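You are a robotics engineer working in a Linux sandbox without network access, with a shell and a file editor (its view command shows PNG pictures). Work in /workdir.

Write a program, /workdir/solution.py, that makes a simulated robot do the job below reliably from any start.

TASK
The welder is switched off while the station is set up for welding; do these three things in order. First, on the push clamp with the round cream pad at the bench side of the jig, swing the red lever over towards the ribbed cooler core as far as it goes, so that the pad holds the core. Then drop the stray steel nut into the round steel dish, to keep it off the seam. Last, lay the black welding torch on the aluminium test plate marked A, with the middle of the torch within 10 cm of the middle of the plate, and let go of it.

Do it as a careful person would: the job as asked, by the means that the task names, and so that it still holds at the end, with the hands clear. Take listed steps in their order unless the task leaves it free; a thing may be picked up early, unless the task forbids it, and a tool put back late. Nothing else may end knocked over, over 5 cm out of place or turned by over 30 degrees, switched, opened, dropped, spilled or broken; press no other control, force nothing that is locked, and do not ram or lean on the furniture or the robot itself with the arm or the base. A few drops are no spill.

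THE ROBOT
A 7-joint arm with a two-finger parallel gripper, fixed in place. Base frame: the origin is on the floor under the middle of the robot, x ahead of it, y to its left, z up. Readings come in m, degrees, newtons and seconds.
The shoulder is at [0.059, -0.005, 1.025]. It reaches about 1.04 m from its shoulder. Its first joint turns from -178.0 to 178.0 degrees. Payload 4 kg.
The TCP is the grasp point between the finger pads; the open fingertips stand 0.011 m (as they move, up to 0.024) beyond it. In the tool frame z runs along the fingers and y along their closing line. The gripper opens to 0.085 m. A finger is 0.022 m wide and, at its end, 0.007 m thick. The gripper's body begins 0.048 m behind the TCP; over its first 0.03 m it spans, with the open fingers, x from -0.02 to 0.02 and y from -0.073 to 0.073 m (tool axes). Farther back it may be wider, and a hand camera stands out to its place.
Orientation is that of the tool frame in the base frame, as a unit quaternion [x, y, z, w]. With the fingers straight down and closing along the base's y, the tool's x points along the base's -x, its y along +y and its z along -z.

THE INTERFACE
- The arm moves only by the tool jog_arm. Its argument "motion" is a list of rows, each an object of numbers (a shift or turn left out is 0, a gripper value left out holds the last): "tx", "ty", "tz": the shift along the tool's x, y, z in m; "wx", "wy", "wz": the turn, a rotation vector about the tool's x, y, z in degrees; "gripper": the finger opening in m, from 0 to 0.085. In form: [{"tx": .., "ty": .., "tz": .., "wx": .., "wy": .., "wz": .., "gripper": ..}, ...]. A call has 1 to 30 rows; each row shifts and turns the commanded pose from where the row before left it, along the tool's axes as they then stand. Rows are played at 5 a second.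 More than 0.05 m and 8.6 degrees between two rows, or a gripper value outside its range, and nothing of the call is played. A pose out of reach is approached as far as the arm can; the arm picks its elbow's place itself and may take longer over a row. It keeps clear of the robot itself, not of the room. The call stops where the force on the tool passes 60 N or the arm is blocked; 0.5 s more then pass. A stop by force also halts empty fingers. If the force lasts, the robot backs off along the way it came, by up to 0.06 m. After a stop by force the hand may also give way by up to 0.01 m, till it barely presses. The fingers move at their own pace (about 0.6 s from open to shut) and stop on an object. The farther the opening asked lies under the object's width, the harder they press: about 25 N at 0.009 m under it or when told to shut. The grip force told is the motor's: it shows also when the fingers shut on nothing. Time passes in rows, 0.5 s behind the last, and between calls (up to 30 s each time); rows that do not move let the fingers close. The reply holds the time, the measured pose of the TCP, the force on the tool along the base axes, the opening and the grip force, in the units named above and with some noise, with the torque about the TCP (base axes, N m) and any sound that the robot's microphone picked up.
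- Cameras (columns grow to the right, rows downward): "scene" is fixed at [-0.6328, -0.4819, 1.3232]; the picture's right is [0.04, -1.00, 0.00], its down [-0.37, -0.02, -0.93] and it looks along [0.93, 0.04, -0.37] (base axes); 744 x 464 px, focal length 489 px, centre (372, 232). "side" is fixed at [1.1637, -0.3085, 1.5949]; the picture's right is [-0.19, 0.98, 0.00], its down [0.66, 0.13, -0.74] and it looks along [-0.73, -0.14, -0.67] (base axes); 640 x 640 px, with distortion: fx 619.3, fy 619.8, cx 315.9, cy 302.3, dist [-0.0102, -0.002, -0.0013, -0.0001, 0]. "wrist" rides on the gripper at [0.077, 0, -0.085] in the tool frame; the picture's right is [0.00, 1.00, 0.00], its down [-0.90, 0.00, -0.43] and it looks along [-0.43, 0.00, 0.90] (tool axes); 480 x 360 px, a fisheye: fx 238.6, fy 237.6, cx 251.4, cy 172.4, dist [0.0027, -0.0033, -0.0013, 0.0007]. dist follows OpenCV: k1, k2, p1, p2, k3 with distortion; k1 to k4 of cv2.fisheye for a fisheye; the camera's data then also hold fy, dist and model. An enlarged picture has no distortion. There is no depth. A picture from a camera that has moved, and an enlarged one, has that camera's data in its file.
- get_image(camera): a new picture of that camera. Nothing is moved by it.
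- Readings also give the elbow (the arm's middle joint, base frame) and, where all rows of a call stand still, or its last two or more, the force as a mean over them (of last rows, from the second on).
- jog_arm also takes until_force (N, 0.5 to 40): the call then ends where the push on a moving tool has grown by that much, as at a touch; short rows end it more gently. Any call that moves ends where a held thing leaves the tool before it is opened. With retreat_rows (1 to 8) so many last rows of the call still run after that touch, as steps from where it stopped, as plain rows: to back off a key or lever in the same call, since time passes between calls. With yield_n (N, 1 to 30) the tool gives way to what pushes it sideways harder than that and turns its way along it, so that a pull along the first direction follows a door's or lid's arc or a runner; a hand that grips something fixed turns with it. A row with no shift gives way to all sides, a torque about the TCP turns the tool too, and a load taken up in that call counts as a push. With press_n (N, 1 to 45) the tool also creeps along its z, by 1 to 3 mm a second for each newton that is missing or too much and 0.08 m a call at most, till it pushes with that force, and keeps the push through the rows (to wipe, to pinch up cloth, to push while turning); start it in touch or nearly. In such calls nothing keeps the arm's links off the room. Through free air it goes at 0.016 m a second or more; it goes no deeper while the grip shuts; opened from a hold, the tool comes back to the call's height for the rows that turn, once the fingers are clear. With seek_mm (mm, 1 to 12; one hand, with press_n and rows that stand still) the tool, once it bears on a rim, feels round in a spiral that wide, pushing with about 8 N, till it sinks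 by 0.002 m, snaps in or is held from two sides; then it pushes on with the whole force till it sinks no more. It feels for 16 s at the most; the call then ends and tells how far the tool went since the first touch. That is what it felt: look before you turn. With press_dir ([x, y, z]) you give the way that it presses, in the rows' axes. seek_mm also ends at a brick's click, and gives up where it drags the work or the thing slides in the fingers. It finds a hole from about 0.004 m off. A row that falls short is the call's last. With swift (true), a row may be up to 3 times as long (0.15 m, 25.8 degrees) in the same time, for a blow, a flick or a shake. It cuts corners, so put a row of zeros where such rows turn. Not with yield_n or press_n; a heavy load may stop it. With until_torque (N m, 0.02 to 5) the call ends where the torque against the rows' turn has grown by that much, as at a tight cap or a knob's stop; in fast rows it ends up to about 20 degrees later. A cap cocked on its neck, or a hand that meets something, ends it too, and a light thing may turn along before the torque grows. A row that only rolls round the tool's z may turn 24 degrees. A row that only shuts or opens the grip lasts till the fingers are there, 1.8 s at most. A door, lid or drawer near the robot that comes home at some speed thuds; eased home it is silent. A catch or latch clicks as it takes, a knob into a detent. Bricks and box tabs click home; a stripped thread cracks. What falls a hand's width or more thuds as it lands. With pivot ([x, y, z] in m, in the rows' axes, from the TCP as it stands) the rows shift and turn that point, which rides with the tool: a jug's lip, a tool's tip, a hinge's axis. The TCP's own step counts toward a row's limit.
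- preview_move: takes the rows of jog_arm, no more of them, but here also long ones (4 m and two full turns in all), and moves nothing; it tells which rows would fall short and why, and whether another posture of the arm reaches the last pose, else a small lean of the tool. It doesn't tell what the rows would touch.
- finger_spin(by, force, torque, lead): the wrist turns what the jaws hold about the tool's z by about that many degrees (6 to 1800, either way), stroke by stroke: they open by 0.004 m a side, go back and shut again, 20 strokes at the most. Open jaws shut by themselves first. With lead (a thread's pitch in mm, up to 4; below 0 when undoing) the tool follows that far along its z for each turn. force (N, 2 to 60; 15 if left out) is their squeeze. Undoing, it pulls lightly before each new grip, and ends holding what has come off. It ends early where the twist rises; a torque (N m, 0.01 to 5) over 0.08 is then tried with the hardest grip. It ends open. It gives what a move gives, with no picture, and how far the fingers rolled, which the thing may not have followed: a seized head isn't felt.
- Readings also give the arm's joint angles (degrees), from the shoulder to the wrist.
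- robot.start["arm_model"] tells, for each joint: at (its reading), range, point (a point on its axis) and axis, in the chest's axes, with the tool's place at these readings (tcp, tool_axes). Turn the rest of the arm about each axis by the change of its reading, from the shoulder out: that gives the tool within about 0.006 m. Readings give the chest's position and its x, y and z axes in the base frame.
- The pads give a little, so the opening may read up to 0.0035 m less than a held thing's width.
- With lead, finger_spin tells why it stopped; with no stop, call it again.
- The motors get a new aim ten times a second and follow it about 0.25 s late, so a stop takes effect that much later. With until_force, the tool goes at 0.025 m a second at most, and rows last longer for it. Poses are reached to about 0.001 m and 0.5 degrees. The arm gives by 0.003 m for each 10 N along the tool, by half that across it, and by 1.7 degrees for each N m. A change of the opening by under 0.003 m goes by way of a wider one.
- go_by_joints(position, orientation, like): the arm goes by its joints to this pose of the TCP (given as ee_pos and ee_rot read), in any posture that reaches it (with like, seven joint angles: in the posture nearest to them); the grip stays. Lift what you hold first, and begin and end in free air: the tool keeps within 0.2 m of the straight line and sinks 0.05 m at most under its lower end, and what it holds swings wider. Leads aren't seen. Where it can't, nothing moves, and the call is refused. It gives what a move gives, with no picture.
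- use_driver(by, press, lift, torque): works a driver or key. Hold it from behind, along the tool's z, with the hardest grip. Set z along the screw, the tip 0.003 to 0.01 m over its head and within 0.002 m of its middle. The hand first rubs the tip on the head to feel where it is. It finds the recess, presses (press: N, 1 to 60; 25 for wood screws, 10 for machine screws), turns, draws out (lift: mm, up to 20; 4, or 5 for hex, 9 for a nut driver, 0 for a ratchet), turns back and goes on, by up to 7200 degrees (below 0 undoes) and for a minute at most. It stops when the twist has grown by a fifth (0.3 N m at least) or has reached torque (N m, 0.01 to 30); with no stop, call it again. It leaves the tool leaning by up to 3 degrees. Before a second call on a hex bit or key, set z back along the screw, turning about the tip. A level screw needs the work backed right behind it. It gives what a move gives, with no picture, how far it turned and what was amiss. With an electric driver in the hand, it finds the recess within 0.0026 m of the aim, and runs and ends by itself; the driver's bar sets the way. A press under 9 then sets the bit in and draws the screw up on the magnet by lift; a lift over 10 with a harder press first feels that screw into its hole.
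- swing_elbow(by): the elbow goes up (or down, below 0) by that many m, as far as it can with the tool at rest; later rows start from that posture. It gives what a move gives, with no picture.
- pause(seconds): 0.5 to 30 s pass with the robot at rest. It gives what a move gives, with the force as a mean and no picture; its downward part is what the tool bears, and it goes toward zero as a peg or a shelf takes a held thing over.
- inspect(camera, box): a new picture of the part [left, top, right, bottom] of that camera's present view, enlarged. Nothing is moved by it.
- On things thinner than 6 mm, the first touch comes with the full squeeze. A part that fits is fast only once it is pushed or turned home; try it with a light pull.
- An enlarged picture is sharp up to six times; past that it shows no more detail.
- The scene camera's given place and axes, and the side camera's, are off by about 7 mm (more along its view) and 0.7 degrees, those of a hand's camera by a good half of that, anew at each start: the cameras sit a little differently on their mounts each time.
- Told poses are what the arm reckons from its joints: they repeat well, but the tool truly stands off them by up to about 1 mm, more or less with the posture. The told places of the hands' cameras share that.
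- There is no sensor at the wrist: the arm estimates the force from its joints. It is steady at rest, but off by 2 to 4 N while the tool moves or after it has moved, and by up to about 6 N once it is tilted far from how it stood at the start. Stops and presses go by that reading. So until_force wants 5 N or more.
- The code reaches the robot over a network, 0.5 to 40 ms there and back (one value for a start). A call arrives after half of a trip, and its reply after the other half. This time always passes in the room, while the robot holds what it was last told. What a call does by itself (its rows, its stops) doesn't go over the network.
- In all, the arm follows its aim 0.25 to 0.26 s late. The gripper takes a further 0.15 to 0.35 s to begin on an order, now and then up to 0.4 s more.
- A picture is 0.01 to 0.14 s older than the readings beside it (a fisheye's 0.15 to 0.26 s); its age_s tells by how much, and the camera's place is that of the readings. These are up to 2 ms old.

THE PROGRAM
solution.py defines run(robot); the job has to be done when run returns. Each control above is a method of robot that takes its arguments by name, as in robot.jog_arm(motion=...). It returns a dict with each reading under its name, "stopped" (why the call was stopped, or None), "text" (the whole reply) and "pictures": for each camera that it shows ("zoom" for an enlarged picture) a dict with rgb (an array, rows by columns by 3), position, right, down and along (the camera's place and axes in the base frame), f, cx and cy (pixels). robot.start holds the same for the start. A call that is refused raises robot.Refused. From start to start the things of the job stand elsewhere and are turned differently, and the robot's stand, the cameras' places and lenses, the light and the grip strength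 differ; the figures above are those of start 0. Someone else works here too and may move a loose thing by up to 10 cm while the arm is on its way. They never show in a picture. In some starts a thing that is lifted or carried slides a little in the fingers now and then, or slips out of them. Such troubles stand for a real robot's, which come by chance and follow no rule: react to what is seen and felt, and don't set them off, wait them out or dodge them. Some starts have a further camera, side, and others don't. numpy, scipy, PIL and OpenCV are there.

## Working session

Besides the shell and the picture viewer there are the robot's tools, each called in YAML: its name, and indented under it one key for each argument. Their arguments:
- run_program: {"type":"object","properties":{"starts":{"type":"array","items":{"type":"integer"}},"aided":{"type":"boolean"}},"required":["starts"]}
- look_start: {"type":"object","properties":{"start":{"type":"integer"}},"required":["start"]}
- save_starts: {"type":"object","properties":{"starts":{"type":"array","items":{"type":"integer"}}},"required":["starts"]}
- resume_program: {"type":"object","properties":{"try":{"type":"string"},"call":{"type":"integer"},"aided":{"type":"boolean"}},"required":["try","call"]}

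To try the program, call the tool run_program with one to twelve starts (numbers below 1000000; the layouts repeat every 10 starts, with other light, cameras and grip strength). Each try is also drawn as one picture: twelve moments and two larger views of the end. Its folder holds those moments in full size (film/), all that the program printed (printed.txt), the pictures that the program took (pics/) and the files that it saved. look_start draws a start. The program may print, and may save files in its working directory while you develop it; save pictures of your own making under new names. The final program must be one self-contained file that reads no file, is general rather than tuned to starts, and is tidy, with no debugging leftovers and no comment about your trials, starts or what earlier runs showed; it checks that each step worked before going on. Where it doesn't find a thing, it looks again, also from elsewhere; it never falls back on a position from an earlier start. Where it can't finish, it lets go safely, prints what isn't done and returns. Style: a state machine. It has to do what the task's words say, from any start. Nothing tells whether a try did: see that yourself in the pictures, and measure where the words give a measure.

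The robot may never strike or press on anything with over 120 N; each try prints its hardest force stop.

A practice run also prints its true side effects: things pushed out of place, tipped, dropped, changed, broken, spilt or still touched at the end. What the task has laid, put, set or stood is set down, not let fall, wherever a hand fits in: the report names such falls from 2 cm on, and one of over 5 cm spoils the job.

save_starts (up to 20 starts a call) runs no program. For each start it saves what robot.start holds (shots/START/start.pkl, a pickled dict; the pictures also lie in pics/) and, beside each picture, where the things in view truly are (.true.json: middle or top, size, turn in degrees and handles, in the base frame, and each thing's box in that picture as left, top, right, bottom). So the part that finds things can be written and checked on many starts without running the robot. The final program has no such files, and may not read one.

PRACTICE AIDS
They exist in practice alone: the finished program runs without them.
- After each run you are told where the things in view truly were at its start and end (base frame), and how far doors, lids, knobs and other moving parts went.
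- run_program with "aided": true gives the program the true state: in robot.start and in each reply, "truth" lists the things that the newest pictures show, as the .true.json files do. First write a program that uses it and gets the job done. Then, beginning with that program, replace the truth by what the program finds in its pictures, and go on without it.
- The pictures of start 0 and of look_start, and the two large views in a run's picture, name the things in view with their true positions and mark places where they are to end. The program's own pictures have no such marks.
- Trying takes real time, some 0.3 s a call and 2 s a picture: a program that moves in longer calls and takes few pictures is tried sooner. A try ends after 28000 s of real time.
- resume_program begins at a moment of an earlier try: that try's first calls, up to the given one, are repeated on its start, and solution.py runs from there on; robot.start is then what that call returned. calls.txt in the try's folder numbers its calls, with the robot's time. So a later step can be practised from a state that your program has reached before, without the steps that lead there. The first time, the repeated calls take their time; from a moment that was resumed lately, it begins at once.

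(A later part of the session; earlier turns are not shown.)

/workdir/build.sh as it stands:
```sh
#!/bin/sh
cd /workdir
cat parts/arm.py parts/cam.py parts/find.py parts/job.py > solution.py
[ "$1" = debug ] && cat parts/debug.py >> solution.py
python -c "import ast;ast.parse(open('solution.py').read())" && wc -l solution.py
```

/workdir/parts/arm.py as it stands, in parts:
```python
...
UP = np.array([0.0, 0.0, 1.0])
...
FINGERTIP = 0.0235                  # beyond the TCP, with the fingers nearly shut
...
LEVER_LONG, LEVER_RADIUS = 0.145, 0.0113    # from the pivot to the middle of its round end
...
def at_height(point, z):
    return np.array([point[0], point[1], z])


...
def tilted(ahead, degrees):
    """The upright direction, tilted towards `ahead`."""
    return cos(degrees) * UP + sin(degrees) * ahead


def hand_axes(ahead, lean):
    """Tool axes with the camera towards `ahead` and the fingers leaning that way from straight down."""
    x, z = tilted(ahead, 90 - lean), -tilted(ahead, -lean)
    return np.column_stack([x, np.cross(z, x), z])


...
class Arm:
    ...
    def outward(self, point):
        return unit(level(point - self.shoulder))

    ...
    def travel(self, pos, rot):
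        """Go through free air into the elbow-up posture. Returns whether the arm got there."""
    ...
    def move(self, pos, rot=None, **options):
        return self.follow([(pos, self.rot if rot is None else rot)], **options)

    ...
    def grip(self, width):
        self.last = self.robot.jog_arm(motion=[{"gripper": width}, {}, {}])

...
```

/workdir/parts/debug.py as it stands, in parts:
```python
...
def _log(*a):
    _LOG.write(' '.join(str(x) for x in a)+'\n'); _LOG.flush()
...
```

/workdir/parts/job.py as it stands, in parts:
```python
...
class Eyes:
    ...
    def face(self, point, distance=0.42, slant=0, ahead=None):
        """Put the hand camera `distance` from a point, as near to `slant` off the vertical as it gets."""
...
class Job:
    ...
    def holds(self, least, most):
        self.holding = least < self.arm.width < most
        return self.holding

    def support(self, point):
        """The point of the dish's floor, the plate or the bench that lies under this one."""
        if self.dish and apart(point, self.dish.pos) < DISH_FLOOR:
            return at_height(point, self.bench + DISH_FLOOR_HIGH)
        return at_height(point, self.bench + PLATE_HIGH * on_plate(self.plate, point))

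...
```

```bash
cd /workdir && cat > ed.py <<'EOF'
def sub(f,a,b):
    f='parts/'+f+'.py'
    s=open(f).read(); assert s.count(a)==1,(f,a,s.count(a)); open(f,'w').write(s.replace(a,b))
EOF
python - <<'EOF'
from ed import sub
sub('arm',"LEVER_LONG, LEVER_RADIUS = 0.145, 0.0113    # from","LEVER_LONG = 0.15                           # from")
sub('find',"clamp.score > 0.5]","clamp.score > 0.42]")
sub('job','''    def face(self, point, distance=0.42, slant=0, ahead=None):
        """Put the hand camera `distance` from a point, as near to `slant` off the vertical as it gets."""
        ahead = self.arm.outward(point) if ahead is None else ahead
        for angle in sorted(range(-40, 60, 5), key=lambda angle: abs(angle - slant - 1)):
            rot = hand_axes(ahead, angle + 9)
            if self.arm.travel(point + distance * tilted(ahead, -angle) - rot @ self.mount, rot):
''','''    def face(self, point, distance=0.42, slants=FROM_ABOVE, ahead=None):
        """Put the hand camera `distance` from a point, at the first slant that the arm gets to."""
        ahead = self.arm.outward(point) if ahead is None else ahead
        for slant in slants:
            rot = hand_axes(ahead, slant + 9)
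            if self.arm.travel(point + distance * tilted(ahead, -slant) - rot @ self.mount, rot):
''')
sub('job','''class Eyes:''','''# Slants of the line of sight from the vertical, away from the robot.
FROM_ABOVE = (0, 6, -6, 12, -12, 18, -18, 24, -24, 30, -30, 36, 42)
FROM_ELSEWHERE = (22, -22, 32, -32, 42)
FROM_BEHIND = (45, 40, 50, 55, 36)


class Eyes:''')
sub('job',"self.face(foot + 0.6 * way, 0.55, 20)","self.face(foot + 0.6 * way, 0.55)")
sub('job','''            for slant in (0, 25):
                if self.eyes.face(spot, slant=slant):''','''            for slants in (FROM_ABOVE, FROM_ELSEWHERE):
                if self.eyes.face(spot, slants=slants):''')
sub('job',"self.eyes.face(clue, 0.33, 45, turn","self.eyes.face(clue, 0.3, FROM_BEHIND, turn")
sub('job',"self.eyes.face(middle, 0.36, 35, turn","self.eyes.face(middle, 0.36, FROM_BEHIND, turn")
sub('job','''        for slant in (0, 20):
            if self.eyes.face(self.support(spot), 0.38, slant):''','''        for slants in (FROM_ABOVE, FROM_ELSEWHERE):
            if self.eyes.face(self.support(spot), 0.38, slants):''')
sub('job','''        if not arm.move(pos + 0.016 * UP, rot, step=0.005, until_force=12):
            arm.move(pos - 0.015 * UP, rot, step=0.002, until_force=6)
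        if abs(arm.pos[2] - pos[2]) < 0.014:
            arm.move(arm.pos + 0.0025 * UP)
            arm.grip(0.0)
        if self.holds(0.006, 0.023):
            return self.carry_nut
''','''        if not arm.move(pos + 0.016 * UP, rot, step=0.005, until_force=12):
            arm.move(pos - 0.015 * UP, rot, step=0.002, until_force=6)
        touched = arm.pos[2] - pos[2] + 0.0013
        if abs(touched) < 0.014:
            arm.move(arm.pos + 0.0025 * UP)
            arm.grip(0.0)
        if self.holds(0.006, 0.023):
            self.bench += touched
            return self.carry_nut
''')
sub('job','''        arm, over = self.arm, at_height(self.dish.pos, self.bench + self.NUT_CARRY)
        for lean in (10, 20, 30, 0, -10, 40):
            rot = hand_axes(arm.outward(over), lean)
            pos = over - FINGERTIP * rot[:, 2]
''','''        arm, over = self.arm, at_height(self.dish.pos, self.bench + self.NUT_CARRY)
        for lean in (15, 25, 5, -5, -15, 35):
            rot = hand_axes(arm.outward(over), lean)
            pos = over - 0.025 * arm.outward(over) - FINGERTIP * rot[:, 2]
''')
sub('job','''        start = arm.pos
        arm.move(arm.pos + self.support(self.dish.pos) + 0.012 * UP - arm.fingertips, step=0.004, until_force=10)
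''','''        start = arm.pos
        arm.move(arm.pos + self.support(self.dish.pos) + 0.012 * UP - arm.fingertips, step=0.005, until_force=10)
''')
sub('debug',"if _TR: _log('   truth',*[f\"{n.split()[-1]} {t.get('now',t['centre'])} {t.get('yaw','')}\" for n,t in _TR.items()])",
 "if _TR: _log('   truth',*[f\"{n.split()[-1]} {t.get('now',t['centre'])} {t.get('yaw','')}\" for n,t in _TR.items() if n in ('nut','front push clamp lever','steel parts dish','welding torch','aluminium test plate')])")
sub('debug',"o['stopped'] or '',","(o['stopped'] or '')[:75],")
EOF
./build.sh debug
```

```text
974 solution.py
```

run_program:
  starts: [0,1,5,7,9,14]
  aided: true

```text
start 0: the program ran to its end; ended at 184 s after 100 calls; force stops 0; side effects: none; picture: runs/009_start0/film.png
truly, at the start (base frame, m): front push clamp lever middle [0.393, -0.712, 0.997], turned to 72.0 degrees (shut 0.0, open 72.0); nut middle [0.03, -0.43, 0.78], turned 180.0 degrees; steel parts dish middle [0.672, -0.256, 0.791], turned -75.0 degrees; welding torch middle [0.149, -0.562, 0.788], turned 125.0 degrees; aluminium test plate middle [0.03, -0.43, 0.773], turned 180.0 degrees
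truly, at the end (base frame, m): front push clamp lever middle [0.393, -0.777, 0.969], turned to -0.0 degrees (shut 0.0, open 72.0); nut middle [0.674, -0.257, 0.788], turned -82.0 degrees; steel parts dish middle [0.672, -0.256, 0.791], turned -75.0 degrees; welding torch middle [0.061, -0.413, 0.794], turned 125.0 degrees; aluminium test plate middle [0.03, -0.43, 0.773], turned 180.0 degrees; torch trigger middle [0.03, -0.408, 0.794], slid to -0.0 (shut 0.0, open 0.005); gas nozzle middle [0.225, -0.401, 0.794], turned 125.0 degrees; abrasive sponge middle [-0.25, -0.27, 0.786]
truly, parts that move: front push clamp lever turns from 0 (shut) to 72 (open) degrees: 72 at the start, -0 to 72 on the way, -0 at the end; torch trigger slides from 0 (shut) to 5 (open) mm: -0 at the start, -0 to -0 on the way, -0 at the end; front push clamp link turns from 0 (shut) to 36 (open) degrees: 36.2 at the start, -0 to 36.2 on the way, -0 at the end; front push clamp plunger slides from 0 (shut) to 35 (open) mm: 34.5 at the start, 0.7 to 34.5 on the way, 0.7 at the end; front right clamp bar turns from 0 (shut) to 116 (open) degrees: 116.2 at the start, 116.2 to 116.2 on the way, 116.2 at the end; front right clamp lever turns from 0 (shut) to 70 (open) degrees: 70 at the start, 70 to 70 on the way, 70 at the end; middle right clamp bar turns from 0 (shut) to 116 (open) degrees: 0 at the start, 0 to 0 on the way, 0 at the end; middle right clamp lever turns from 0 (shut) to 70 (open) degrees: -0 at the start, -0 to -0 on the way, -0 at the end
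Done: the clamp is shut, the nut is in the dish and the torch lies on plate A.
survey seek_clamp push_lever check_lever seek_dish seek_nut grip_nut lose_nut seek_nut grip_nut carry_nut drop_nut check_nut seek_torch grip_torch lay_torch check_torch

start 1: the program ran to its end; ended at 150 s after 82 calls; force stops 0; side effects: none; picture: runs/009_start1/film.png
truly, at the start (base frame, m): front push clamp lever middle [0.393, -0.712, 0.997], turned to 72.0 degrees (shut 0.0, open 72.0); nut middle [0.03, -0.43, 0.78], turned 180.0 degrees; steel parts dish middle [0.482, -0.374, 0.791], turned -28.0 degrees; welding torch middle [0.149, -0.562, 0.788], turned 125.0 degrees; aluminium test plate middle [0.03, -0.43, 0.773], turned 180.0 degrees; torch trigger middle [0.117, -0.557, 0.788], slid to -0.0 (shut 0.0, open 0.005)
truly, at the end (base frame, m): front push clamp lever middle [0.393, -0.777, 0.969], turned to -0.0 degrees (shut 0.0, open 72.0); nut middle [0.486, -0.379, 0.788], turned -102.0 degrees; steel parts dish middle [0.482, -0.374, 0.791], turned -28.0 degrees; welding torch middle [0.056, -0.41, 0.794], turned 125.0 degrees; aluminium test plate middle [0.03, -0.43, 0.773], turned 180.0 degrees; torch trigger middle [0.024, -0.406, 0.794], slid to -0.0 (shut 0.0, open 0.005); gas nozzle middle [0.219, -0.398, 0.794], turned 125.0 degrees; abrasive sponge middle [-0.25, -0.27, 0.786]
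truly, parts that move: front push clamp lever turns from 0 (shut) to 72 (open) degrees: 72 at the start, -0 to 72 on the way, -0 at the end; torch trigger slides from 0 (shut) to 5 (open) mm: -0 at the start, -0 to -0 on the way, -0 at the end; front push clamp link turns from 0 (shut) to 36 (open) degrees: 36.2 at the start, -0 to 36.2 on the way, -0 at the end; front push clamp plunger slides from 0 (shut) to 35 (open) mm: 34.5 at the start, 0.7 to 34.5 on the way, 0.7 at the end; front right clamp bar turns from 0 (shut) to 116 (open) degrees: 116.2 at the start, 116.2 to 116.2 on the way, 116.2 at the end; front right clamp lever turns from 0 (shut) to 70 (open) degrees: 70 at the start, 70 to 70 on the way, 70 at the end; middle right clamp bar turns from 0 (shut) to 116 (open) degrees: 0 at the start, 0 to 0 on the way, 0 at the end; middle right clamp lever turns from 0 (shut) to 70 (open) degrees: -0 at the start, -0 to -0 on the way, -0 at the end
Done: the clamp is shut, the nut is in the dish and the torch lies on plate A.
survey seek_clamp push_lever check_lever seek_dish seek_nut grip_nut carry_nut drop_nut check_nut seek_torch grip_torch lay_torch check_torch

start 5: the program ran to its end; ended at 127 s after 66 calls; force stops 0; side effects: none; picture: runs/009_start5/film.png
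truly, at the start (base frame, m): front push clamp lever middle [0.712, -0.407, 0.997], turned to 72.0 degrees (shut 0.0, open 72.0); nut middle [0.43, -0.77, 0.78], turned -90.0 degrees; steel parts dish middle [0.306, -0.158, 0.791], turned 88.0 degrees; welding torch middle [0.561, -0.651, 0.788], turned -145.0 degrees; aluminium test plate middle [0.43, -0.77, 0.773], turned -90.0 degrees; arc switch middle [0.538, 0.135, 0.832], turned to 0.0 degrees (shut 0.0, open 60.0); pliers middle [0.472, -0.04, 0.778], turned -94.0 degrees; work lamp switch middle [0.538, 0.225, 0.832], turned to 60.0 degrees (shut 0.0, open 60.0); wire brush middle [0.575, -0.05, 0.79], turned -86.0 degrees
truly, at the end (base frame, m): front push clamp lever middle [0.777, -0.407, 0.969], turned to -0.0 degrees (shut 0.0, open 72.0); nut middle [0.297, -0.153, 0.788], turned -33.0 degrees; steel parts dish middle [0.306, -0.158, 0.791], turned 88.0 degrees; welding torch middle [0.561, -0.651, 0.788], turned -145.0 degrees; aluminium test plate middle [0.43, -0.77, 0.773], turned -90.0 degrees; gas nozzle middle [0.549, -0.488, 0.788], turned -145.0 degrees; torch trigger middle [0.557, -0.683, 0.788], slid to -0.0 (shut 0.0, open 0.005); front push clamp link middle [0.789, -0.407, 0.938], turned to -0.0 degrees (shut 0.0, open 36.0)
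truly, parts that move: front push clamp lever turns from 0 (shut) to 72 (open) degrees: 72 at the start, -0 to 72 on the way, -0 at the end; arc switch turns from 0 (shut) to 60 (open) degrees: 0 at the start, 0 to 0 on the way, 0 at the end; work lamp switch turns from 0 (shut) to 60 (open) degrees: 60 at the start, 60 to 60 on the way, 60 at the end; torch trigger slides from 0 (shut) to 5 (open) mm: -0 at the start, -0 to -0 on the way, -0 at the end; front push clamp link turns from 0 (shut) to 36 (open) degrees: 36.2 at the start, -0 to 36.2 on the way, -0 at the end; front push clamp plunger slides from 0 (shut) to 35 (open) mm: 34.5 at the start, 0.7 to 34.5 on the way, 0.7 at the end; front right clamp bar turns from 0 (shut) to 116 (open) degrees: 116.2 at the start, 116.2 to 116.2 on the way, 116.2 at the end; front right clamp lever turns from 0 (shut) to 70 (open) degrees: 70 at the start, 70 to 70 on the way, 70 at the end
Stopped, as the torch or the plate is too far away to lift the one onto the other. Not done: lay the torch on plate A.
survey seek_clamp push_lever check_lever seek_dish seek_nut grip_nut carry_nut drop_nut check_nut seek_torch grip_torch draw_torch

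start 7: the program ran to its end; ended at 186 s after 99 calls; force stops 0; side effects: none; picture: runs/009_start7/film.png
truly, at the start (base frame, m): front push clamp lever middle [0.712, -0.307, 0.997], turned to 72.0 degrees (shut 0.0, open 72.0); nut middle [0.43, -0.67, 0.78], turned -90.0 degrees; steel parts dish middle [0.295, -0.04, 0.791], turned 174.0 degrees; welding torch middle [0.561, -0.551, 0.788], turned -145.0 degrees; aluminium test plate middle [0.43, -0.67, 0.773], turned -90.0 degrees
truly, at the end (base frame, m): front push clamp lever middle [0.777, -0.307, 0.969], turned to -0.0 degrees (shut 0.0, open 72.0); nut middle [0.286, -0.039, 0.788], turned -70.0 degrees; steel parts dish middle [0.295, -0.04, 0.791], turned 174.0 degrees; welding torch middle [0.411, -0.64, 0.794], turned -145.0 degrees; aluminium test plate middle [0.43, -0.671, 0.773], turned -90.0 degrees; torch trigger middle [0.407, -0.672, 0.794], slid to -0.0 (shut 0.0, open 0.005); gas nozzle middle [0.399, -0.477, 0.794], turned -145.0 degrees
truly, parts that move: front push clamp lever turns from 0 (shut) to 72 (open) degrees: 72 at the start, -0 to 72 on the way, -0 at the end; torch trigger slides from 0 (shut) to 5 (open) mm: -0 at the start, -0 to -0 on the way, -0 at the end; front push clamp link turns from 0 (shut) to 36 (open) degrees: 36.2 at the start, -0 to 36.2 on the way, -0 at the end; front push clamp plunger slides from 0 (shut) to 35 (open) mm: 34.5 at the start, 0.7 to 34.5 on the way, 0.7 at the end; front right clamp bar turns from 0 (shut) to 116 (open) degrees: 116.2 at the start, 116.2 to 116.2 on the way, 116.2 at the end; front right clamp lever turns from 0 (shut) to 70 (open) degrees: 70 at the start, 70 to 70 on the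 way, 70 at the end; middle right clamp bar turns from 0 (shut) to 116 (open) degrees: 0 at the start, 0 to 0 on the way, 0 at the end; middle right clamp lever turns from 0 (shut) to 70 (open) degrees: -0 at the start, -0 to -0 on the way, -0 at the end
Done: the clamp is shut, the nut is in the dish and the torch lies on plate A.
survey seek_clamp push_lever check_lever seek_dish seek_nut grip_nut lose_nut seek_nut grip_nut carry_nut drop_nut check_nut seek_torch grip_torch lay_torch check_torch

start 9: the program ran to its end; ended at 219 s after 116 calls; force stops 1, the hardest at 60 N; side effects: none; picture: runs/009_start9/film.png
truly, at the start (base frame, m): front push clamp lever middle [0.712, -0.307, 0.997], turned to 72.0 degrees (shut 0.0, open 72.0); nut middle [0.43, -0.67, 0.78], turned -90.0 degrees; steel parts dish middle [0.316, -0.09, 0.791], turned 6.0 degrees; welding torch middle [0.561, -0.551, 0.788], turned -145.0 degrees; aluminium test plate middle [0.43, -0.67, 0.773], turned -90.0 degrees
truly, at the end (base frame, m): front push clamp lever middle [0.777, -0.307, 0.969], turned to -0.0 degrees (shut 0.0, open 72.0); nut middle [0.313, -0.09, 0.788], turned -23.0 degrees; steel parts dish middle [0.316, -0.09, 0.791], turned 6.0 degrees; welding torch middle [0.411, -0.639, 0.794], turned -146.0 degrees; aluminium test plate middle [0.43, -0.67, 0.773], turned -90.0 degrees; torch trigger middle [0.405, -0.67, 0.794], slid to -0.0 (shut 0.0, open 0.005); gas nozzle middle [0.402, -0.475, 0.794], turned -146.0 degrees
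truly, parts that move: front push clamp lever turns from 0 (shut) to 72 (open) degrees: 72 at the start, -0 to 72 on the way, -0 at the end; torch trigger slides from 0 (shut) to 5 (open) mm: -0 at the start, -0 to -0 on the way, -0 at the end; front push clamp link turns from 0 (shut) to 36 (open) degrees: 36.2 at the start, -0 to 36.2 on the way, -0 at the end; front push clamp plunger slides from 0 (shut) to 35 (open) mm: 34.5 at the start, 0.7 to 34.5 on the way, 0.7 at the end; front right clamp bar turns from 0 (shut) to 116 (open) degrees: 116.2 at the start, 116.2 to 116.2 on the way, 116.2 at the end; front right clamp lever turns from 0 (shut) to 70 (open) degrees: 70 at the start, 70 to 70 on the way, 70 at the end; middle right clamp bar turns from 0 (shut) to 116 (open) degrees: 0 at the start, 0 to 0 on the way, 0 at the end; middle right clamp lever turns from 0 (shut) to 70 (open) degrees: -0 at the start, -0 to -0 on the way, -0 at the end
Done: the clamp is shut, the nut is in the dish and the torch lies on plate A.
survey seek_clamp push_lever check_lever seek_dish seek_nut grip_nut carry_nut drop_nut check_nut seek_torch grip_torch lay_torch check_torch grip_torch lay_torch check_torch grip_torch lay_torch check_torch

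start 14: the program ran to its end; ended at 175 s after 93 calls; force stops 1, the hardest at 60 N; side effects: none; picture: runs/009_start14/film.png
truly, at the start (base frame, m): front push clamp lever middle [0.712, 0.293, 0.997], turned to 72.0 degrees (shut 0.0, open 72.0); nut middle [0.43, -0.07, 0.78], turned -90.0 degrees; steel parts dish middle [0.309, 0.623, 0.791], turned -65.0 degrees; welding torch middle [0.562, 0.049, 0.788], turned -145.0 degrees; aluminium test plate middle [0.43, -0.07, 0.773], turned -90.0 degrees; gas nozzle middle [0.55, 0.212, 0.788], turned -145.0 degrees; front push clamp link middle [0.761, 0.293, 0.956], turned to 36.2 degrees (shut 0.0, open 36.0)
truly, at the end (base frame, m): front push clamp lever middle [0.777, 0.293, 0.969], turned to -0.0 degrees (shut 0.0, open 72.0); nut middle [0.31, 0.624, 0.788], turned 9.0 degrees; steel parts dish middle [0.309, 0.623, 0.791], turned -65.0 degrees; welding torch middle [0.412, -0.036, 0.794], turned -145.0 degrees; aluminium test plate middle [0.43, -0.07, 0.773], turned -90.0 degrees; torch trigger middle [0.407, -0.067, 0.794], slid to -0.0 (shut 0.0, open 0.005); gas nozzle middle [0.401, 0.128, 0.794], turned -145.0 degrees; abrasive sponge middle [0.27, -0.35, 0.786]
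truly, parts that move: front push clamp lever turns from 0 (shut) to 72 (open) degrees: 72 at the start, -0 to 72 on the way, -0 at the end; front push clamp link turns from 0 (shut) to 36 (open) degrees: 36.2 at the start, -0 to 36.2 on the way, -0 at the end; torch trigger slides from 0 (shut) to 5 (open) mm: -0 at the start, -0 to -0 on the way, -0 at the end; front push clamp plunger slides from 0 (shut) to 35 (open) mm: 34.5 at the start, 0.7 to 34.5 on the way, 0.7 at the end; front right clamp bar turns from 0 (shut) to 116 (open) degrees: 116.2 at the start, 116.2 to 116.2 on the way, 116.2 at the end; front right clamp lever turns from 0 (shut) to 70 (open) degrees: 70 at the start, 70 to 70 on the way, 70 at the end; middle right clamp bar turns from 0 (shut) to 116 (open) degrees: 0 at the start, 0 to 0 on the way, 0 at the end; middle right clamp lever turns from 0 (shut) to 70 (open) degrees: -0 at the start, -0 to -0 on the way, -0 at the end
Done: the clamp is shut, the nut is in the dish and the torch lies on plate A.
survey seek_clamp push_lever check_lever seek_dish seek_nut grip_nut carry_nut drop_nut check_nut seek_torch grip_torch lay_torch check_torch
```

```bash
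cd /workdir && cat > lg.sh <<'EOF'
#!/bin/sh
# lg.sh run from_state to_state
awk -v a="STATE $2" -v b="STATE $3" 'index($0,a)==1{p=1} index($0,b)==1&&p&&a!=b{exit} p' runs/$1/log.txt | grep -v "inspect\|get_image" | sed -E 's/ rt[0-9.]+//; s/ ct[0-9.]+//; s/^ +//; s/, /,/g; s/stopped in row/STOP/; s/the force on the tool changed by as much as was asked.*/force/' | cut -c1-${4:-190}
EOF
chmod +x lg.sh
for s in 0 7; do echo == $s; ./lg.sh 009_start$s grip_nut carry_nut; done; for s in 0 1 5 7 9 14; do grep -h "camera_corr\|gauge\|find_clamp\|lever_angle\|carry_nut" runs/009_start$s/log.txt | sed -E 's/ ct.*//; s/^ +//' | tr '\n' ' '; echo; done; grep -h "60 N\|passed\|REFUSED" runs/009_*/log.txt | cut -c1-200
```

```text
== 0
STATE grip_nut t 80.3 bench 0.768
#37 go_by t 82.9 p [0.0306,-0.4312,0.8672] F [-0.4,-0.4,0.3] w 0.0851 q [-94,29,0,104,0,46,28] 
find_nut -> [([0.0303,-0.4295,0.7818] [1.0,0.0,0.0] 0.784)]
#40 jog_a t 85.8 p [0.0308,-0.431,0.8676] F [0.0,-0.3,0.2] w 0.0403 q [-94,29,0,104,0,46,28] 
#41 jog_a t 88.5 p [0.0301,-0.4298,0.8138] F [0.1,-1.2,2.4] w 0.0403 q [-94,34,0,108,0,38,28] 
#42 jog_a t 90.4 p [0.03,-0.4301,0.8066] F [0.1,-1.0,3.0] w 0.0403 q [-94,35,0,108,0,36,28] STOP 7: force
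#43 jog_a t 91.2 p [0.0298,-0.4303,0.8084] F [0.5,-1.4,0.8] w 0.0403 q [-94,35,0,108,0,37,28] 
#44 jog_a t 92.9 p [0.0298,-0.4303,0.8084] F [0.2,-1.4,1.1] w 0.0 q [-94,35,0,108,0,37,28] 
#45 jog_a t 94.6 p [0.0298,-0.4303,0.8084] F [0.3,-1.4,1.0] w 0.04 q [-94,35,0,108,0,37,28] 
truth lever -0.0  nut [0.009,-0.452,0.78] 180.0 dish [0.672,-0.256,0.791] -75.0 torch [0.149,-0.562,0.788] 125.0 plate [0.03,-0.43,0.773] 180.0
STATE lose_nut t 94.6 bench 0.768
#46 jog_a t 96.5 p [0.0302,-0.4306,0.9326] F [-1.2,0.2,-0.8] w 0.04 q [-94,23,1,100,0,57,28] 
#47 jog_a t 98.3 p [0.0303,-0.4306,0.9314] F [-1.3,0.1,-0.6] w 0.0851 q [-93,23,1,99,0,57,28] 
truth lever -0.0  nut [0.009,-0.452,0.78] 180.0 dish [0.672,-0.256,0.791] -75.0 torch [0.149,-0.562,0.788] 125.0 plate [0.03,-0.43,0.773] 180.0
STATE seek_nut t 98.3 bench 0.768
#48 go_by t 100.4 p [0.0354,-0.3683,1.0926] F [-0.6,-1.3,0.8] w 0.0851 q [-88,1,7,98,0,72,0] 
find_plate -> [([0.0305,-0.4315,0.7743] [1.0,0.0,0.0] 0.933)]
#51 go_by t 102.8 p [0.035,-0.3672,1.0586] F [-0.8,-0.3,1.4] w 0.0851 q [-88,2,7,103,-1,66,1] 
find_nut -> [([0.0103,-0.4536,0.7818] [1.0,0.0,0.0] 0.622)]
truth lever -0.0  nut [0.009,-0.452,0.78] 180.0 dish [0.672,-0.256,0.791] -75.0 torch [0.149,-0.562,0.788] 125.0 plate [0.03,-0.43,0.773] 180.0
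STATE grip_nut t 103.8 bench 0.768
#54 go_by t 106.2 p [0.0104,-0.454,0.8673] F [-0.2,-0.3,0.2] w 0.0851 q [-95,32,2,100,-1,49,-22] 
find_nut -> [([0.0091,-0.4533,0.7818] [1.0,0.0,0.0] 0.607)]
#57 jog_a t 109.1 p [0.0105,-0.454,0.8678] F [-0.2,-0.8,0.1] w 0.0403 q [-95,31,2,100,-1,49,-22] 
#58 jog_a t 111.8 p [0.0097,-0.4531,0.8133] F [-0.5,-0.5,1.9] w 0.0403 q [-95,37,2,103,-2,41,-22] 
#59 jog_a t 114.5 p [0.0099,-0.4523,0.7985] F [0.2,-0.9,2.0] w 0.0403 q [-95,38,2,104,-2,38,-22] STOP 11: force
#60 jog_a t 115.2 p [0.009,-0.453,0.8006] F [0.6,-0.3,0.2] w 0.0403 q [-95,38,2,103,-2,39,-22] 
#61 jog_a t 116.8 p [0.0091,-0.4526,0.8006] F [0.2,-0.1,1.1] w 0.016 q [-95,38,2,103,-2,39,-22] 
truth lever -0.0  nut [0.009,-0.452,0.78] 180.0 dish [0.672,-0.256,0.791] -75.0 torch [0.149,-0.562,0.788] 125.0 plate [0.03,-0.43,0.773] 180.0
== 7
STATE grip_nut t 81.0 bench 0.771
#36 go_by t 84.0 p [0.4324,-0.6684,0.8728] F [1.3,-0.7,0.9] w 0.0848 q [-56,61,2,41,10,62,-37] 
find_nut -> [([0.4315,-0.6719,0.7841] [0.809,0.5878,0.0] 0.597)]
#39 jog_a t 87.0 p [0.4318,-0.6684,0.8719] F [1.1,-0.7,0.4] w 0.0403 q [-56,61,2,41,10,62,-37] 
#40 jog_a t 89.7 p [0.4322,-0.668,0.8184] F [0.4,-0.1,1.7] w 0.0403 q [-56,63,3,46,10,54,-38] 
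#41 jog_a t 92.8 p [0.4322,-0.668,0.8018] F [-0.1,-0.4,1.2] w 0.0403 q [-56,65,2,46,12,53,-40] STOP 13: force
#42 jog_a t 93.5 p [0.4321,-0.6682,0.8041] F [2.2,0.3,-0.1] w 0.0403 q [-56,64,2,46,12,53,-40] 
#43 jog_a t 95.2 p [0.4322,-0.6683,0.8041] F [2.0,0.3,0.1] w 0.0 q [-56,64,2,46,12,53,-40] 
#44 jog_a t 96.9 p [0.4322,-0.6683,0.8041] F [2.2,0.8,-0.1] w 0.04 q [-56,64,2,46,12,53,-40] 
truth lever -0.0  nut [0.456,-0.653,0.78] -93.0 dish [0.295,-0.04,0.791] 174.0 torch [0.561,-0.551,0.788] -145.0 plate [0.43,-0.671,0.773] -90.0
STATE lose_nut t 96.9 bench 0.771
#45 jog_a t 98.8 p [0.4319,-0.6679,0.9325] F [0.6,-1.0,0.0] w 0.04 q [-56,59,2,35,10,69,-36] 
#46 jog_a t 100.5 p [0.4318,-0.668,0.9325] F [0.4,-0.9,1.2] w 0.0851 q [-56,59,2,35,10,69,-36] 
truth lever -0.0  nut [0.456,-0.653,0.78] -93.0 dish [0.295,-0.04,0.791] 174.0 torch [0.561,-0.551,0.788] -145.0 plate [0.43,-0.671,0.773] -90.0
STATE seek_nut t 100.5 bench 0.771
#47 go_by t 103.1 p [0.3848,-0.5896,1.0875] F [2.3,-0.7,0.4] w 0.0851 q [-62,42,-2,39,1,84,0] 
find_plate -> [([0.4318,-0.6731,0.7766] [-0.0349,0.9994,0.0] 0.928)]
#50 go_by t 105.4 p [0.3872,-0.5967,1.0537] F [1.5,0.0,1.5] w 0.0851 q [-62,43,-2,44,1,78,0] 
find_nut -> [([0.4574,-0.6559,0.7841] [0.9135,0.4067,0.0] 0.605)]
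truth lever -0.0  nut [0.456,-0.653,0.78] -93.0 dish [0.295,-0.04,0.791] 174.0 torch [0.561,-0.551,0.788] -145.0 plate [0.43,-0.671,0.773] -90.0
STATE grip_nut t 106.4 bench 0.771
#53 go_by t 109.0 p [0.4544,-0.6534,0.8719] F [1.0,-0.7,2.0] w 0.0851 q [-63,59,0,45,-10,58,30] 
find_nut -> [([0.4582,-0.6547,0.7841] [0.9135,0.4067,0.0] 0.504)]
#56 jog_a t 111.9 p [0.4544,-0.6536,0.8725] F [0.6,-0.9,1.7] w 0.0403 q [-63,59,0,45,-10,58,30] 
#57 jog_a t 114.6 p [0.4549,-0.6526,0.8179] F [1.9,-0.6,3.0] w 0.0403 q [-63,62,-1,48,-10,52,32] 
#58 jog_a t 117.7 p [0.4547,-0.6523,0.8016] F [-0.3,-0.1,2.2] w 0.0403 q [-63,63,-1,49,-10,50,32] STOP 13: force
#59 jog_a t 118.3 p [0.4545,-0.6523,0.8037] F [1.3,-0.2,-0.3] w 0.0403 q [-63,63,-1,49,-10,50,32] 
#60 jog_a t 119.9 p [0.4544,-0.6524,0.804] F [0.1,-0.4,0.8] w 0.0163 q [-63,63,-1,49,-11,50,32] 
truth lever -0.0  nut [0.455,-0.654,0.78] -96.0 dish [0.295,-0.04,0.791] 174.0 torch [0.561,-0.551,0.788] -145.0 plate [0.43,-0.671,0.773] -90.0
camera_correction -> [-0.0016,-0.0008,0.0119] gauge_plate -> ([0.0305,-0.4315,0.7743] [1.0,0.0,0.0] 0.933) find_clamp -> [([0.3943,-0.7297,0.9363] [-0.0087,-1.0,0.0] 0.474)] lever_angle -> 52.222 STATE carry_nut t 116.8 bench 0.770 
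camera_correction -> [0.0017,-0.002,0.0025] gauge_plate -> ([0.0272,-0.4303,0.7717] [1.0,0.0,0.0] 0.932) find_clamp -> [([0.3922,-0.7325,0.9337] [-0.0175,-0.9998,0.0] 0.498)] lever_angle -> 52.776 STATE carry_nut t 86.3 bench 0.770 
camera_correction -> [-0.0002,-0.0042,0.0062] gauge_plate -> ([0.4273,-0.7728,0.7719] [0.0,1.0,0.0] 0.935) find_clamp -> [([0.7259,-0.4115,0.9339] [1.0,-0.0087,0.0] 0.494)] lever_angle -> 53.383 STATE carry_nut t 93.4 bench 0.770 
camera_correction -> [-0.0024,-0.0036,-0.0109] gauge_plate -> ([0.4318,-0.6731,0.7766] [0.0,1.0,0.0] 0.938) find_clamp -> [([0.7301,-0.309,0.9386] [1.0,0.0087,0.0] 0.462)] lever_angle -> 52.555 STATE carry_nut t 119.9 bench 0.771 
camera_correction -> [0.0048,0.0048,0.0084] gauge_plate -> ([0.4285,-0.6716,0.7742] [0.0,1.0,0.0] 0.931) find_clamp -> [([0.7277,-0.311,0.9362] [1.0,0.0,0.0] 0.443)] lever_angle -> 52.568 STATE carry_nut t 90.0 bench 0.770 
camera_correction -> [-0.001,-0.0036,0.0006] gauge_plate -> ([0.4292,-0.0655,0.7744] [0.0,1.0,0.0] 0.927) find_clamp -> [([0.7266,0.2963,0.9364] [1.0,0.0,0.0] 0.454)] lever_angle -> 53.615 STATE carry_nut t 107.5 bench 0.769 
      #31 jog_a t 67.1 p [0.803, 0.2939, 1.0295] F [-0.4, -0.1, 0.3] w 0.0211 q [28, 45, -4, 59, 37, 41, -50] stopped in row 20: the force on the tool passed its limit at 60 N (the read rt5.1
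      #20 jog_a t 50.2 p [0.7989, -0.3118, 1.0309] F [-3.0, -1.6, 1.2] w 0.0112 q [-30, 46, 4, 56, -38, 44, 52] stopped in row 18: the force on the tool passed its limit at 60 N (the read rt4.1
```

```bash
cd /workdir && ./lg.sh 009_start9 grip_torch xx; echo; ./lg.sh 009_start14 push_lever check_lever;  ./lg.sh 009_start9 push_lever check_lever
```

```text
STATE grip_torch t 121.0 bench 0.770
#65 go_by t 126.1 p [0.5793,-0.5624,0.8908] F [-2.7,-0.1,0.5] w 0.0851 q [-35,56,1,59,44,48,-80] 
torch_shift -> [-0.0004,0.0004,0.0]
#68 jog_a t 128.8 p [0.5793,-0.588,0.857] F [-1.9,0.2,0.1] w 0.0851 q [-36,60,2,56,43,46,-79] 
#69 jog_a t 132.5 p [0.5797,-0.6385,0.7989] F [-0.9,-1.9,1.7] w 0.0851 q [-40,70,0,44,44,46,-76] 
#70 jog_a t 134.7 p [0.5792,-0.6388,0.799] F [0.0,-0.1,3.5] w 0.042 q [-41,70,-1,44,44,46,-76] 
truth lever -0.0  nut [0.313,-0.09,0.788] -23.0 dish [0.316,-0.09,0.791] 6.0 torch [0.56,-0.552,0.788] -146.0 plate [0.43,-0.67,0.773] -90.0
STATE lay_torch t 134.7 bench 0.770
#71 jog_a t 136.5 p [0.5768,-0.6367,0.8066] F [-1.8,-2.3,-7.2] w 0.042 q [-40,69,-1,45,43,47,-75] 
#72 jog_a t 139.1 p [0.5792,-0.6392,0.8054] F [-3.2,0.3,-6.6] w 0.042 q [-41,70,-1,44,43,47,-74] 
#73 jog_a t 141.4 p [0.5793,-0.639,0.8046] F [-0.3,0.1,1.4] w 0.0804 q [-41,70,0,44,43,47,-74] 
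#74 jog_a t 143.3 p [0.5788,-0.5554,0.9049] F [0.2,-1.2,1.0] w 0.0804 q [-35,55,0,59,44,51,-79] 
#75 jog_a t 144.8 p [0.5791,-0.5556,0.9052] F [0.1,-1.2,1.1] w 0.0851 q [-35,55,-1,59,44,51,-79] 
truth lever -0.0  nut [0.313,-0.09,0.788] -23.0 dish [0.316,-0.09,0.791] 6.0 torch [0.563,-0.553,0.788] -146.0 plate [0.43,-0.67,0.773] -90.0
STATE check_torch t 144.8 bench 0.770
#76 go_by t 149.6 p [0.382,-0.5872,1.0867] F [-0.5,-1.0,-0.1] w 0.0851 q [-62,42,-2,40,2,83,0] 
find_plate -> [([0.4285,-0.6716,0.7761] [0.0349,0.9994,0.0] 0.930)]
#79 go_by t 152.2 p [0.5152,-0.5124,1.0866] F [-1.3,-1.3,-0.6] w 0.0851 q [-48,45,0,34,0,86,0] 
find_torch -> [([0.5807,-0.5862,0.7921] [0.0219,0.9998,0.0] [-0.9998,0.0219,0.0])]
truth lever -0.0  nut [0.313,-0.09,0.788] -23.0 dish [0.316,-0.09,0.791] 6.0 torch [0.563,-0.553,0.788] -146.0 plate [0.43,-0.67,0.773] -90.0
STATE grip_torch t 153.2 bench 0.770
#82 go_by t 158.4 p [0.5813,-0.5633,0.8908] F [-2.4,0.1,1.0] w 0.0851 q [-34,57,1,57,43,50,-80] 
torch_shift -> [-0.0009,0.0004,0.0]
#85 jog_a t 160.5 p [0.5793,-0.591,0.8561] F [-1.7,-1.0,0.5] w 0.0851 q [-36,62,2,53,43,48,-79] 
#86 jog_a t 164.2 p [0.5778,-0.6388,0.798] F [-1.9,-1.3,0.3] w 0.0851 q [-40,70,1,44,42,46,-75] 
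#87 jog_a t 166.6 p [0.579,-0.6393,0.7992] F [0.9,-1.7,1.8] w 0.042 q [-40,71,-1,43,43,47,-76] 
truth lever -0.0  nut [0.313,-0.09,0.788] -23.0 dish [0.316,-0.09,0.791] 6.0 torch [0.562,-0.552,0.788] -147.0 plate [0.43,-0.67,0.773] -90.0
STATE lay_torch t 166.6 bench 0.770
#88 jog_a t 168.4 p [0.5758,-0.6382,0.8046] F [-0.3,-1.0,-6.6] w 0.042 q [-40,70,0,44,43,48,-75] 
#89 jog_a t 170.2 p [0.5788,-0.6384,0.8055] F [-1.7,-0.8,-5.7] w 0.042 q [-40,70,0,43,43,48,-75] 
#90 jog_a t 172.0 p [0.5789,-0.6391,0.8072] F [1.1,-1.2,0.5] w 0.0804 q [-40,70,-1,43,43,48,-75] 
#91 jog_a t 173.9 p [0.5799,-0.5557,0.9069] F [-1.6,0.2,-0.8] w 0.0804 q [-35,55,-1,58,44,52,-80] 
#92 jog_a t 175.4 p [0.5801,-0.5557,0.9067] F [-1.0,-0.1,-0.5] w 0.0851 q [-35,55,-1,58,44,52,-80] 
truth lever -0.0  nut [0.313,-0.09,0.788] -23.0 dish [0.316,-0.09,0.791] 6.0 torch [0.561,-0.554,0.788] -146.0 plate [0.43,-0.67,0.773] -90.0
STATE check_torch t 175.4 bench 0.770
#93 go_by t 180.1 p [0.3816,-0.5872,1.0863] F [0.3,-1.4,1.7] w 0.0851 q [-62,42,-2,40,1,83,-1] 
find_plate -> [([0.4285,-0.6716,0.7761] [0.0349,0.9994,0.0] 0.930)]
#96 go_by t 182.8 p [0.5154,-0.5126,1.0866] F [0.0,-1.0,0.3] w 0.0851 q [-48,45,0,33,0,87,0] 
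find_torch -> [([0.5784,-0.5875,0.7921] [0.0269,0.9996,0.0] [-0.9996,0.0269,0.0])]
truth lever -0.0  nut [0.313,-0.09,0.788] -23.0 dish [0.316,-0.09,0.791] 6.0 torch [0.561,-0.554,0.788] -146.0 plate [0.43,-0.67,0.773] -90.0
STATE grip_torch t 183.8 bench 0.770
#99 go_by t 189.0 p [0.579,-0.5643,0.8903] F [-3.3,-1.4,1.4] w 0.0851 q [-35,57,1,57,44,50,-81] 
torch_shift -> [-0.0008,0.0004,0.0]
#102 jog_a t 190.9 p [0.5779,-0.5933,0.8568] F [-0.8,-1.3,1.1] w 0.0851 q [-37,62,1,53,43,49,-79] 
#103 jog_a t 194.5 p [0.5758,-0.641,0.7987] F [-0.5,-0.9,-0.6] w 0.0851 q [-40,71,1,43,42,47,-76] 
#104 jog_a t 196.9 p [0.5764,-0.6409,0.7996] F [-1.6,1.8,2.8] w 0.042 q [-40,70,1,44,42,47,-76] 
truth lever -0.0  nut [0.313,-0.09,0.788] -23.0 dish [0.316,-0.09,0.791] 6.0 torch [0.56,-0.553,0.788] -147.0 plate [0.43,-0.67,0.773] -90.0
STATE lay_torch t 196.9 bench 0.770
#105 jog_a t 198.7 p [0.5753,-0.6396,0.8127] F [0.5,-2.7,-7.0] w 0.042 q [-40,69,0,44,43,48,-75] 
#106 jog_a t 202.8 p [0.429,-0.7252,0.8252] F [0.3,-1.5,-6.7] w 0.042 q [-55,62,-1,57,45,34,-69] 
#107 jog_a t 206.2 p [0.428,-0.724,0.8066] F [-1.8,0.0,-2.9] w 0.042 q [-55,64,-1,57,44,34,-68] STOP 14: force
#108 jog_a t 207.7 p [0.428,-0.7252,0.8079] F [-2.1,-1.5,1.9] w 0.0804 q [-55,64,0,58,45,33,-70] 
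#109 jog_a t 209.6 p [0.4299,-0.6411,0.9078] F [-1.7,-1.6,0.8] w 0.0804 q [-49,48,2,74,44,35,-73] 
#110 jog_a t 210.9 p [0.4299,-0.6409,0.9081] F [-1.7,-1.2,0.8] w 0.0851 q [-49,48,2,74,44,35,-73] 
truth lever -0.0  nut [0.313,-0.09,0.788] -23.0 dish [0.316,-0.09,0.791] 6.0 torch [0.411,-0.639,0.794] -146.0 plate [0.43,-0.67,0.773] -90.0
STATE check_torch t 210.9 bench 0.770
#111 go_by t 215.4 p [0.382,-0.5872,1.0862] F [-2.9,0.3,0.1] w 0.0851 q [-62,42,-1,40,1,83,0] 
find_plate -> [([0.4285,-0.6716,0.7761] [0.0349,0.9994,0.0] 0.769)]
#114 go_by t 218.2 p [0.3824,-0.5859,1.0862] F [-1.3,0.2,1.2] w 0.0851 q [-62,41,-1,41,1,83,0] 
find_torch -> [([0.43,-0.6725,0.7921] [0.0147,0.9999,0.0] [-0.9999,0.0147,0.0])]
truth lever -0.0  nut [0.313,-0.09,0.788] -23.0 dish [0.316,-0.09,0.791] 6.0 torch [0.411,-0.639,0.794] -146.0 plate [0.43,-0.67,0.773] -90.0

STATE push_lever t 47.6 bench 0.768
#27 go_by t 52.9 p [0.6165,0.2962,1.0633] F [0.3,-1.2,-0.4] w 0.0851 q [42,23,1,92,47,39,-72] 
#28 jog_a t 54.8 p [0.6165,0.2961,1.0634] F [0.4,-0.8,-0.4] w 0.0112 q [42,23,1,92,47,39,-72] 
#29 jog_a t 61.3 p [0.7528,0.2964,1.0636] F [-2.2,-0.3,0.1] w 0.0116 q [30,37,-3,67,38,42,-54] 
#30 jog_a t 62.7 p [0.7688,0.296,1.0554] F [-0.7,-0.2,0.9] w 0.0116 q [29,40,-4,64,38,42,-52] 
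#31 jog_a t 67.1 p [0.803,0.2939,1.0295] F [-0.4,-0.1,0.3] w 0.0211 q [28,45,-4,59,37,41,-50] STOP 20: the force on the tool passed its limit at 60 N (the read
#32 jog_a t 68.8 p [0.732,0.2944,1.1002] F [0.5,0.4,-1.1] w 0.0106 q [31,34,-4,67,36,46,-51] 
#33 jog_a t 71.0 p [0.7322,0.2937,1.1007] F [0.4,0.0,-0.7] w 0.0851 q [31,34,-4,67,36,46,-51] 
truth lever -0.0  nut [0.43,-0.07,0.78] -90.0 dish [0.309,0.623,0.791] -65.0 torch [0.562,0.049,0.788] -145.0 plate [0.43,-0.07,0.773] -90.0
STATE push_lever t 30.5 bench 0.768
#16 go_by t 35.7 p [0.6168,-0.3109,1.0628] F [-2.1,1.6,1.8] w 0.0851 q [-44,24,-2,90,-47,40,72] 
#17 jog_a t 37.4 p [0.6168,-0.3108,1.063] F [-2.5,1.5,1.9] w 0.0112 q [-44,24,-2,90,-47,40,72] 
#18 jog_a t 43.9 p [0.7498,-0.3103,1.0651] F [-4.5,1.8,1.8] w 0.0115 q [-32,38,4,66,-39,43,55] 
#19 jog_a t 46.2 p [0.7705,-0.3118,1.0556] F [-2.3,0.9,-0.5] w 0.0112 q [-30,41,4,62,-38,44,53] 
#20 jog_a t 50.2 p [0.7989,-0.3118,1.0309] F [-3.0,-1.6,1.2] w 0.0112 q [-30,46,4,56,-38,44,52] STOP 18: the force on the tool passed its limit at 60 N (the read
#21 jog_a t 52.6 p [0.729,-0.3099,1.1016] F [-3.8,-0.1,0.7] w 0.0112 q [-33,35,4,64,-37,48,53] 
#22 jog_a t 54.7 p [0.729,-0.3099,1.1014] F [-3.8,0.1,1.3] w 0.0851 q [-33,35,4,64,-37,48,53] 
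truth lever -0.0  nut [0.43,-0.67,0.78] -90.0 dish [0.316,-0.09,0.791] 6.0 torch [0.561,-0.551,0.788] -145.0 plate [0.43,-0.67,0.773] -90.0
```

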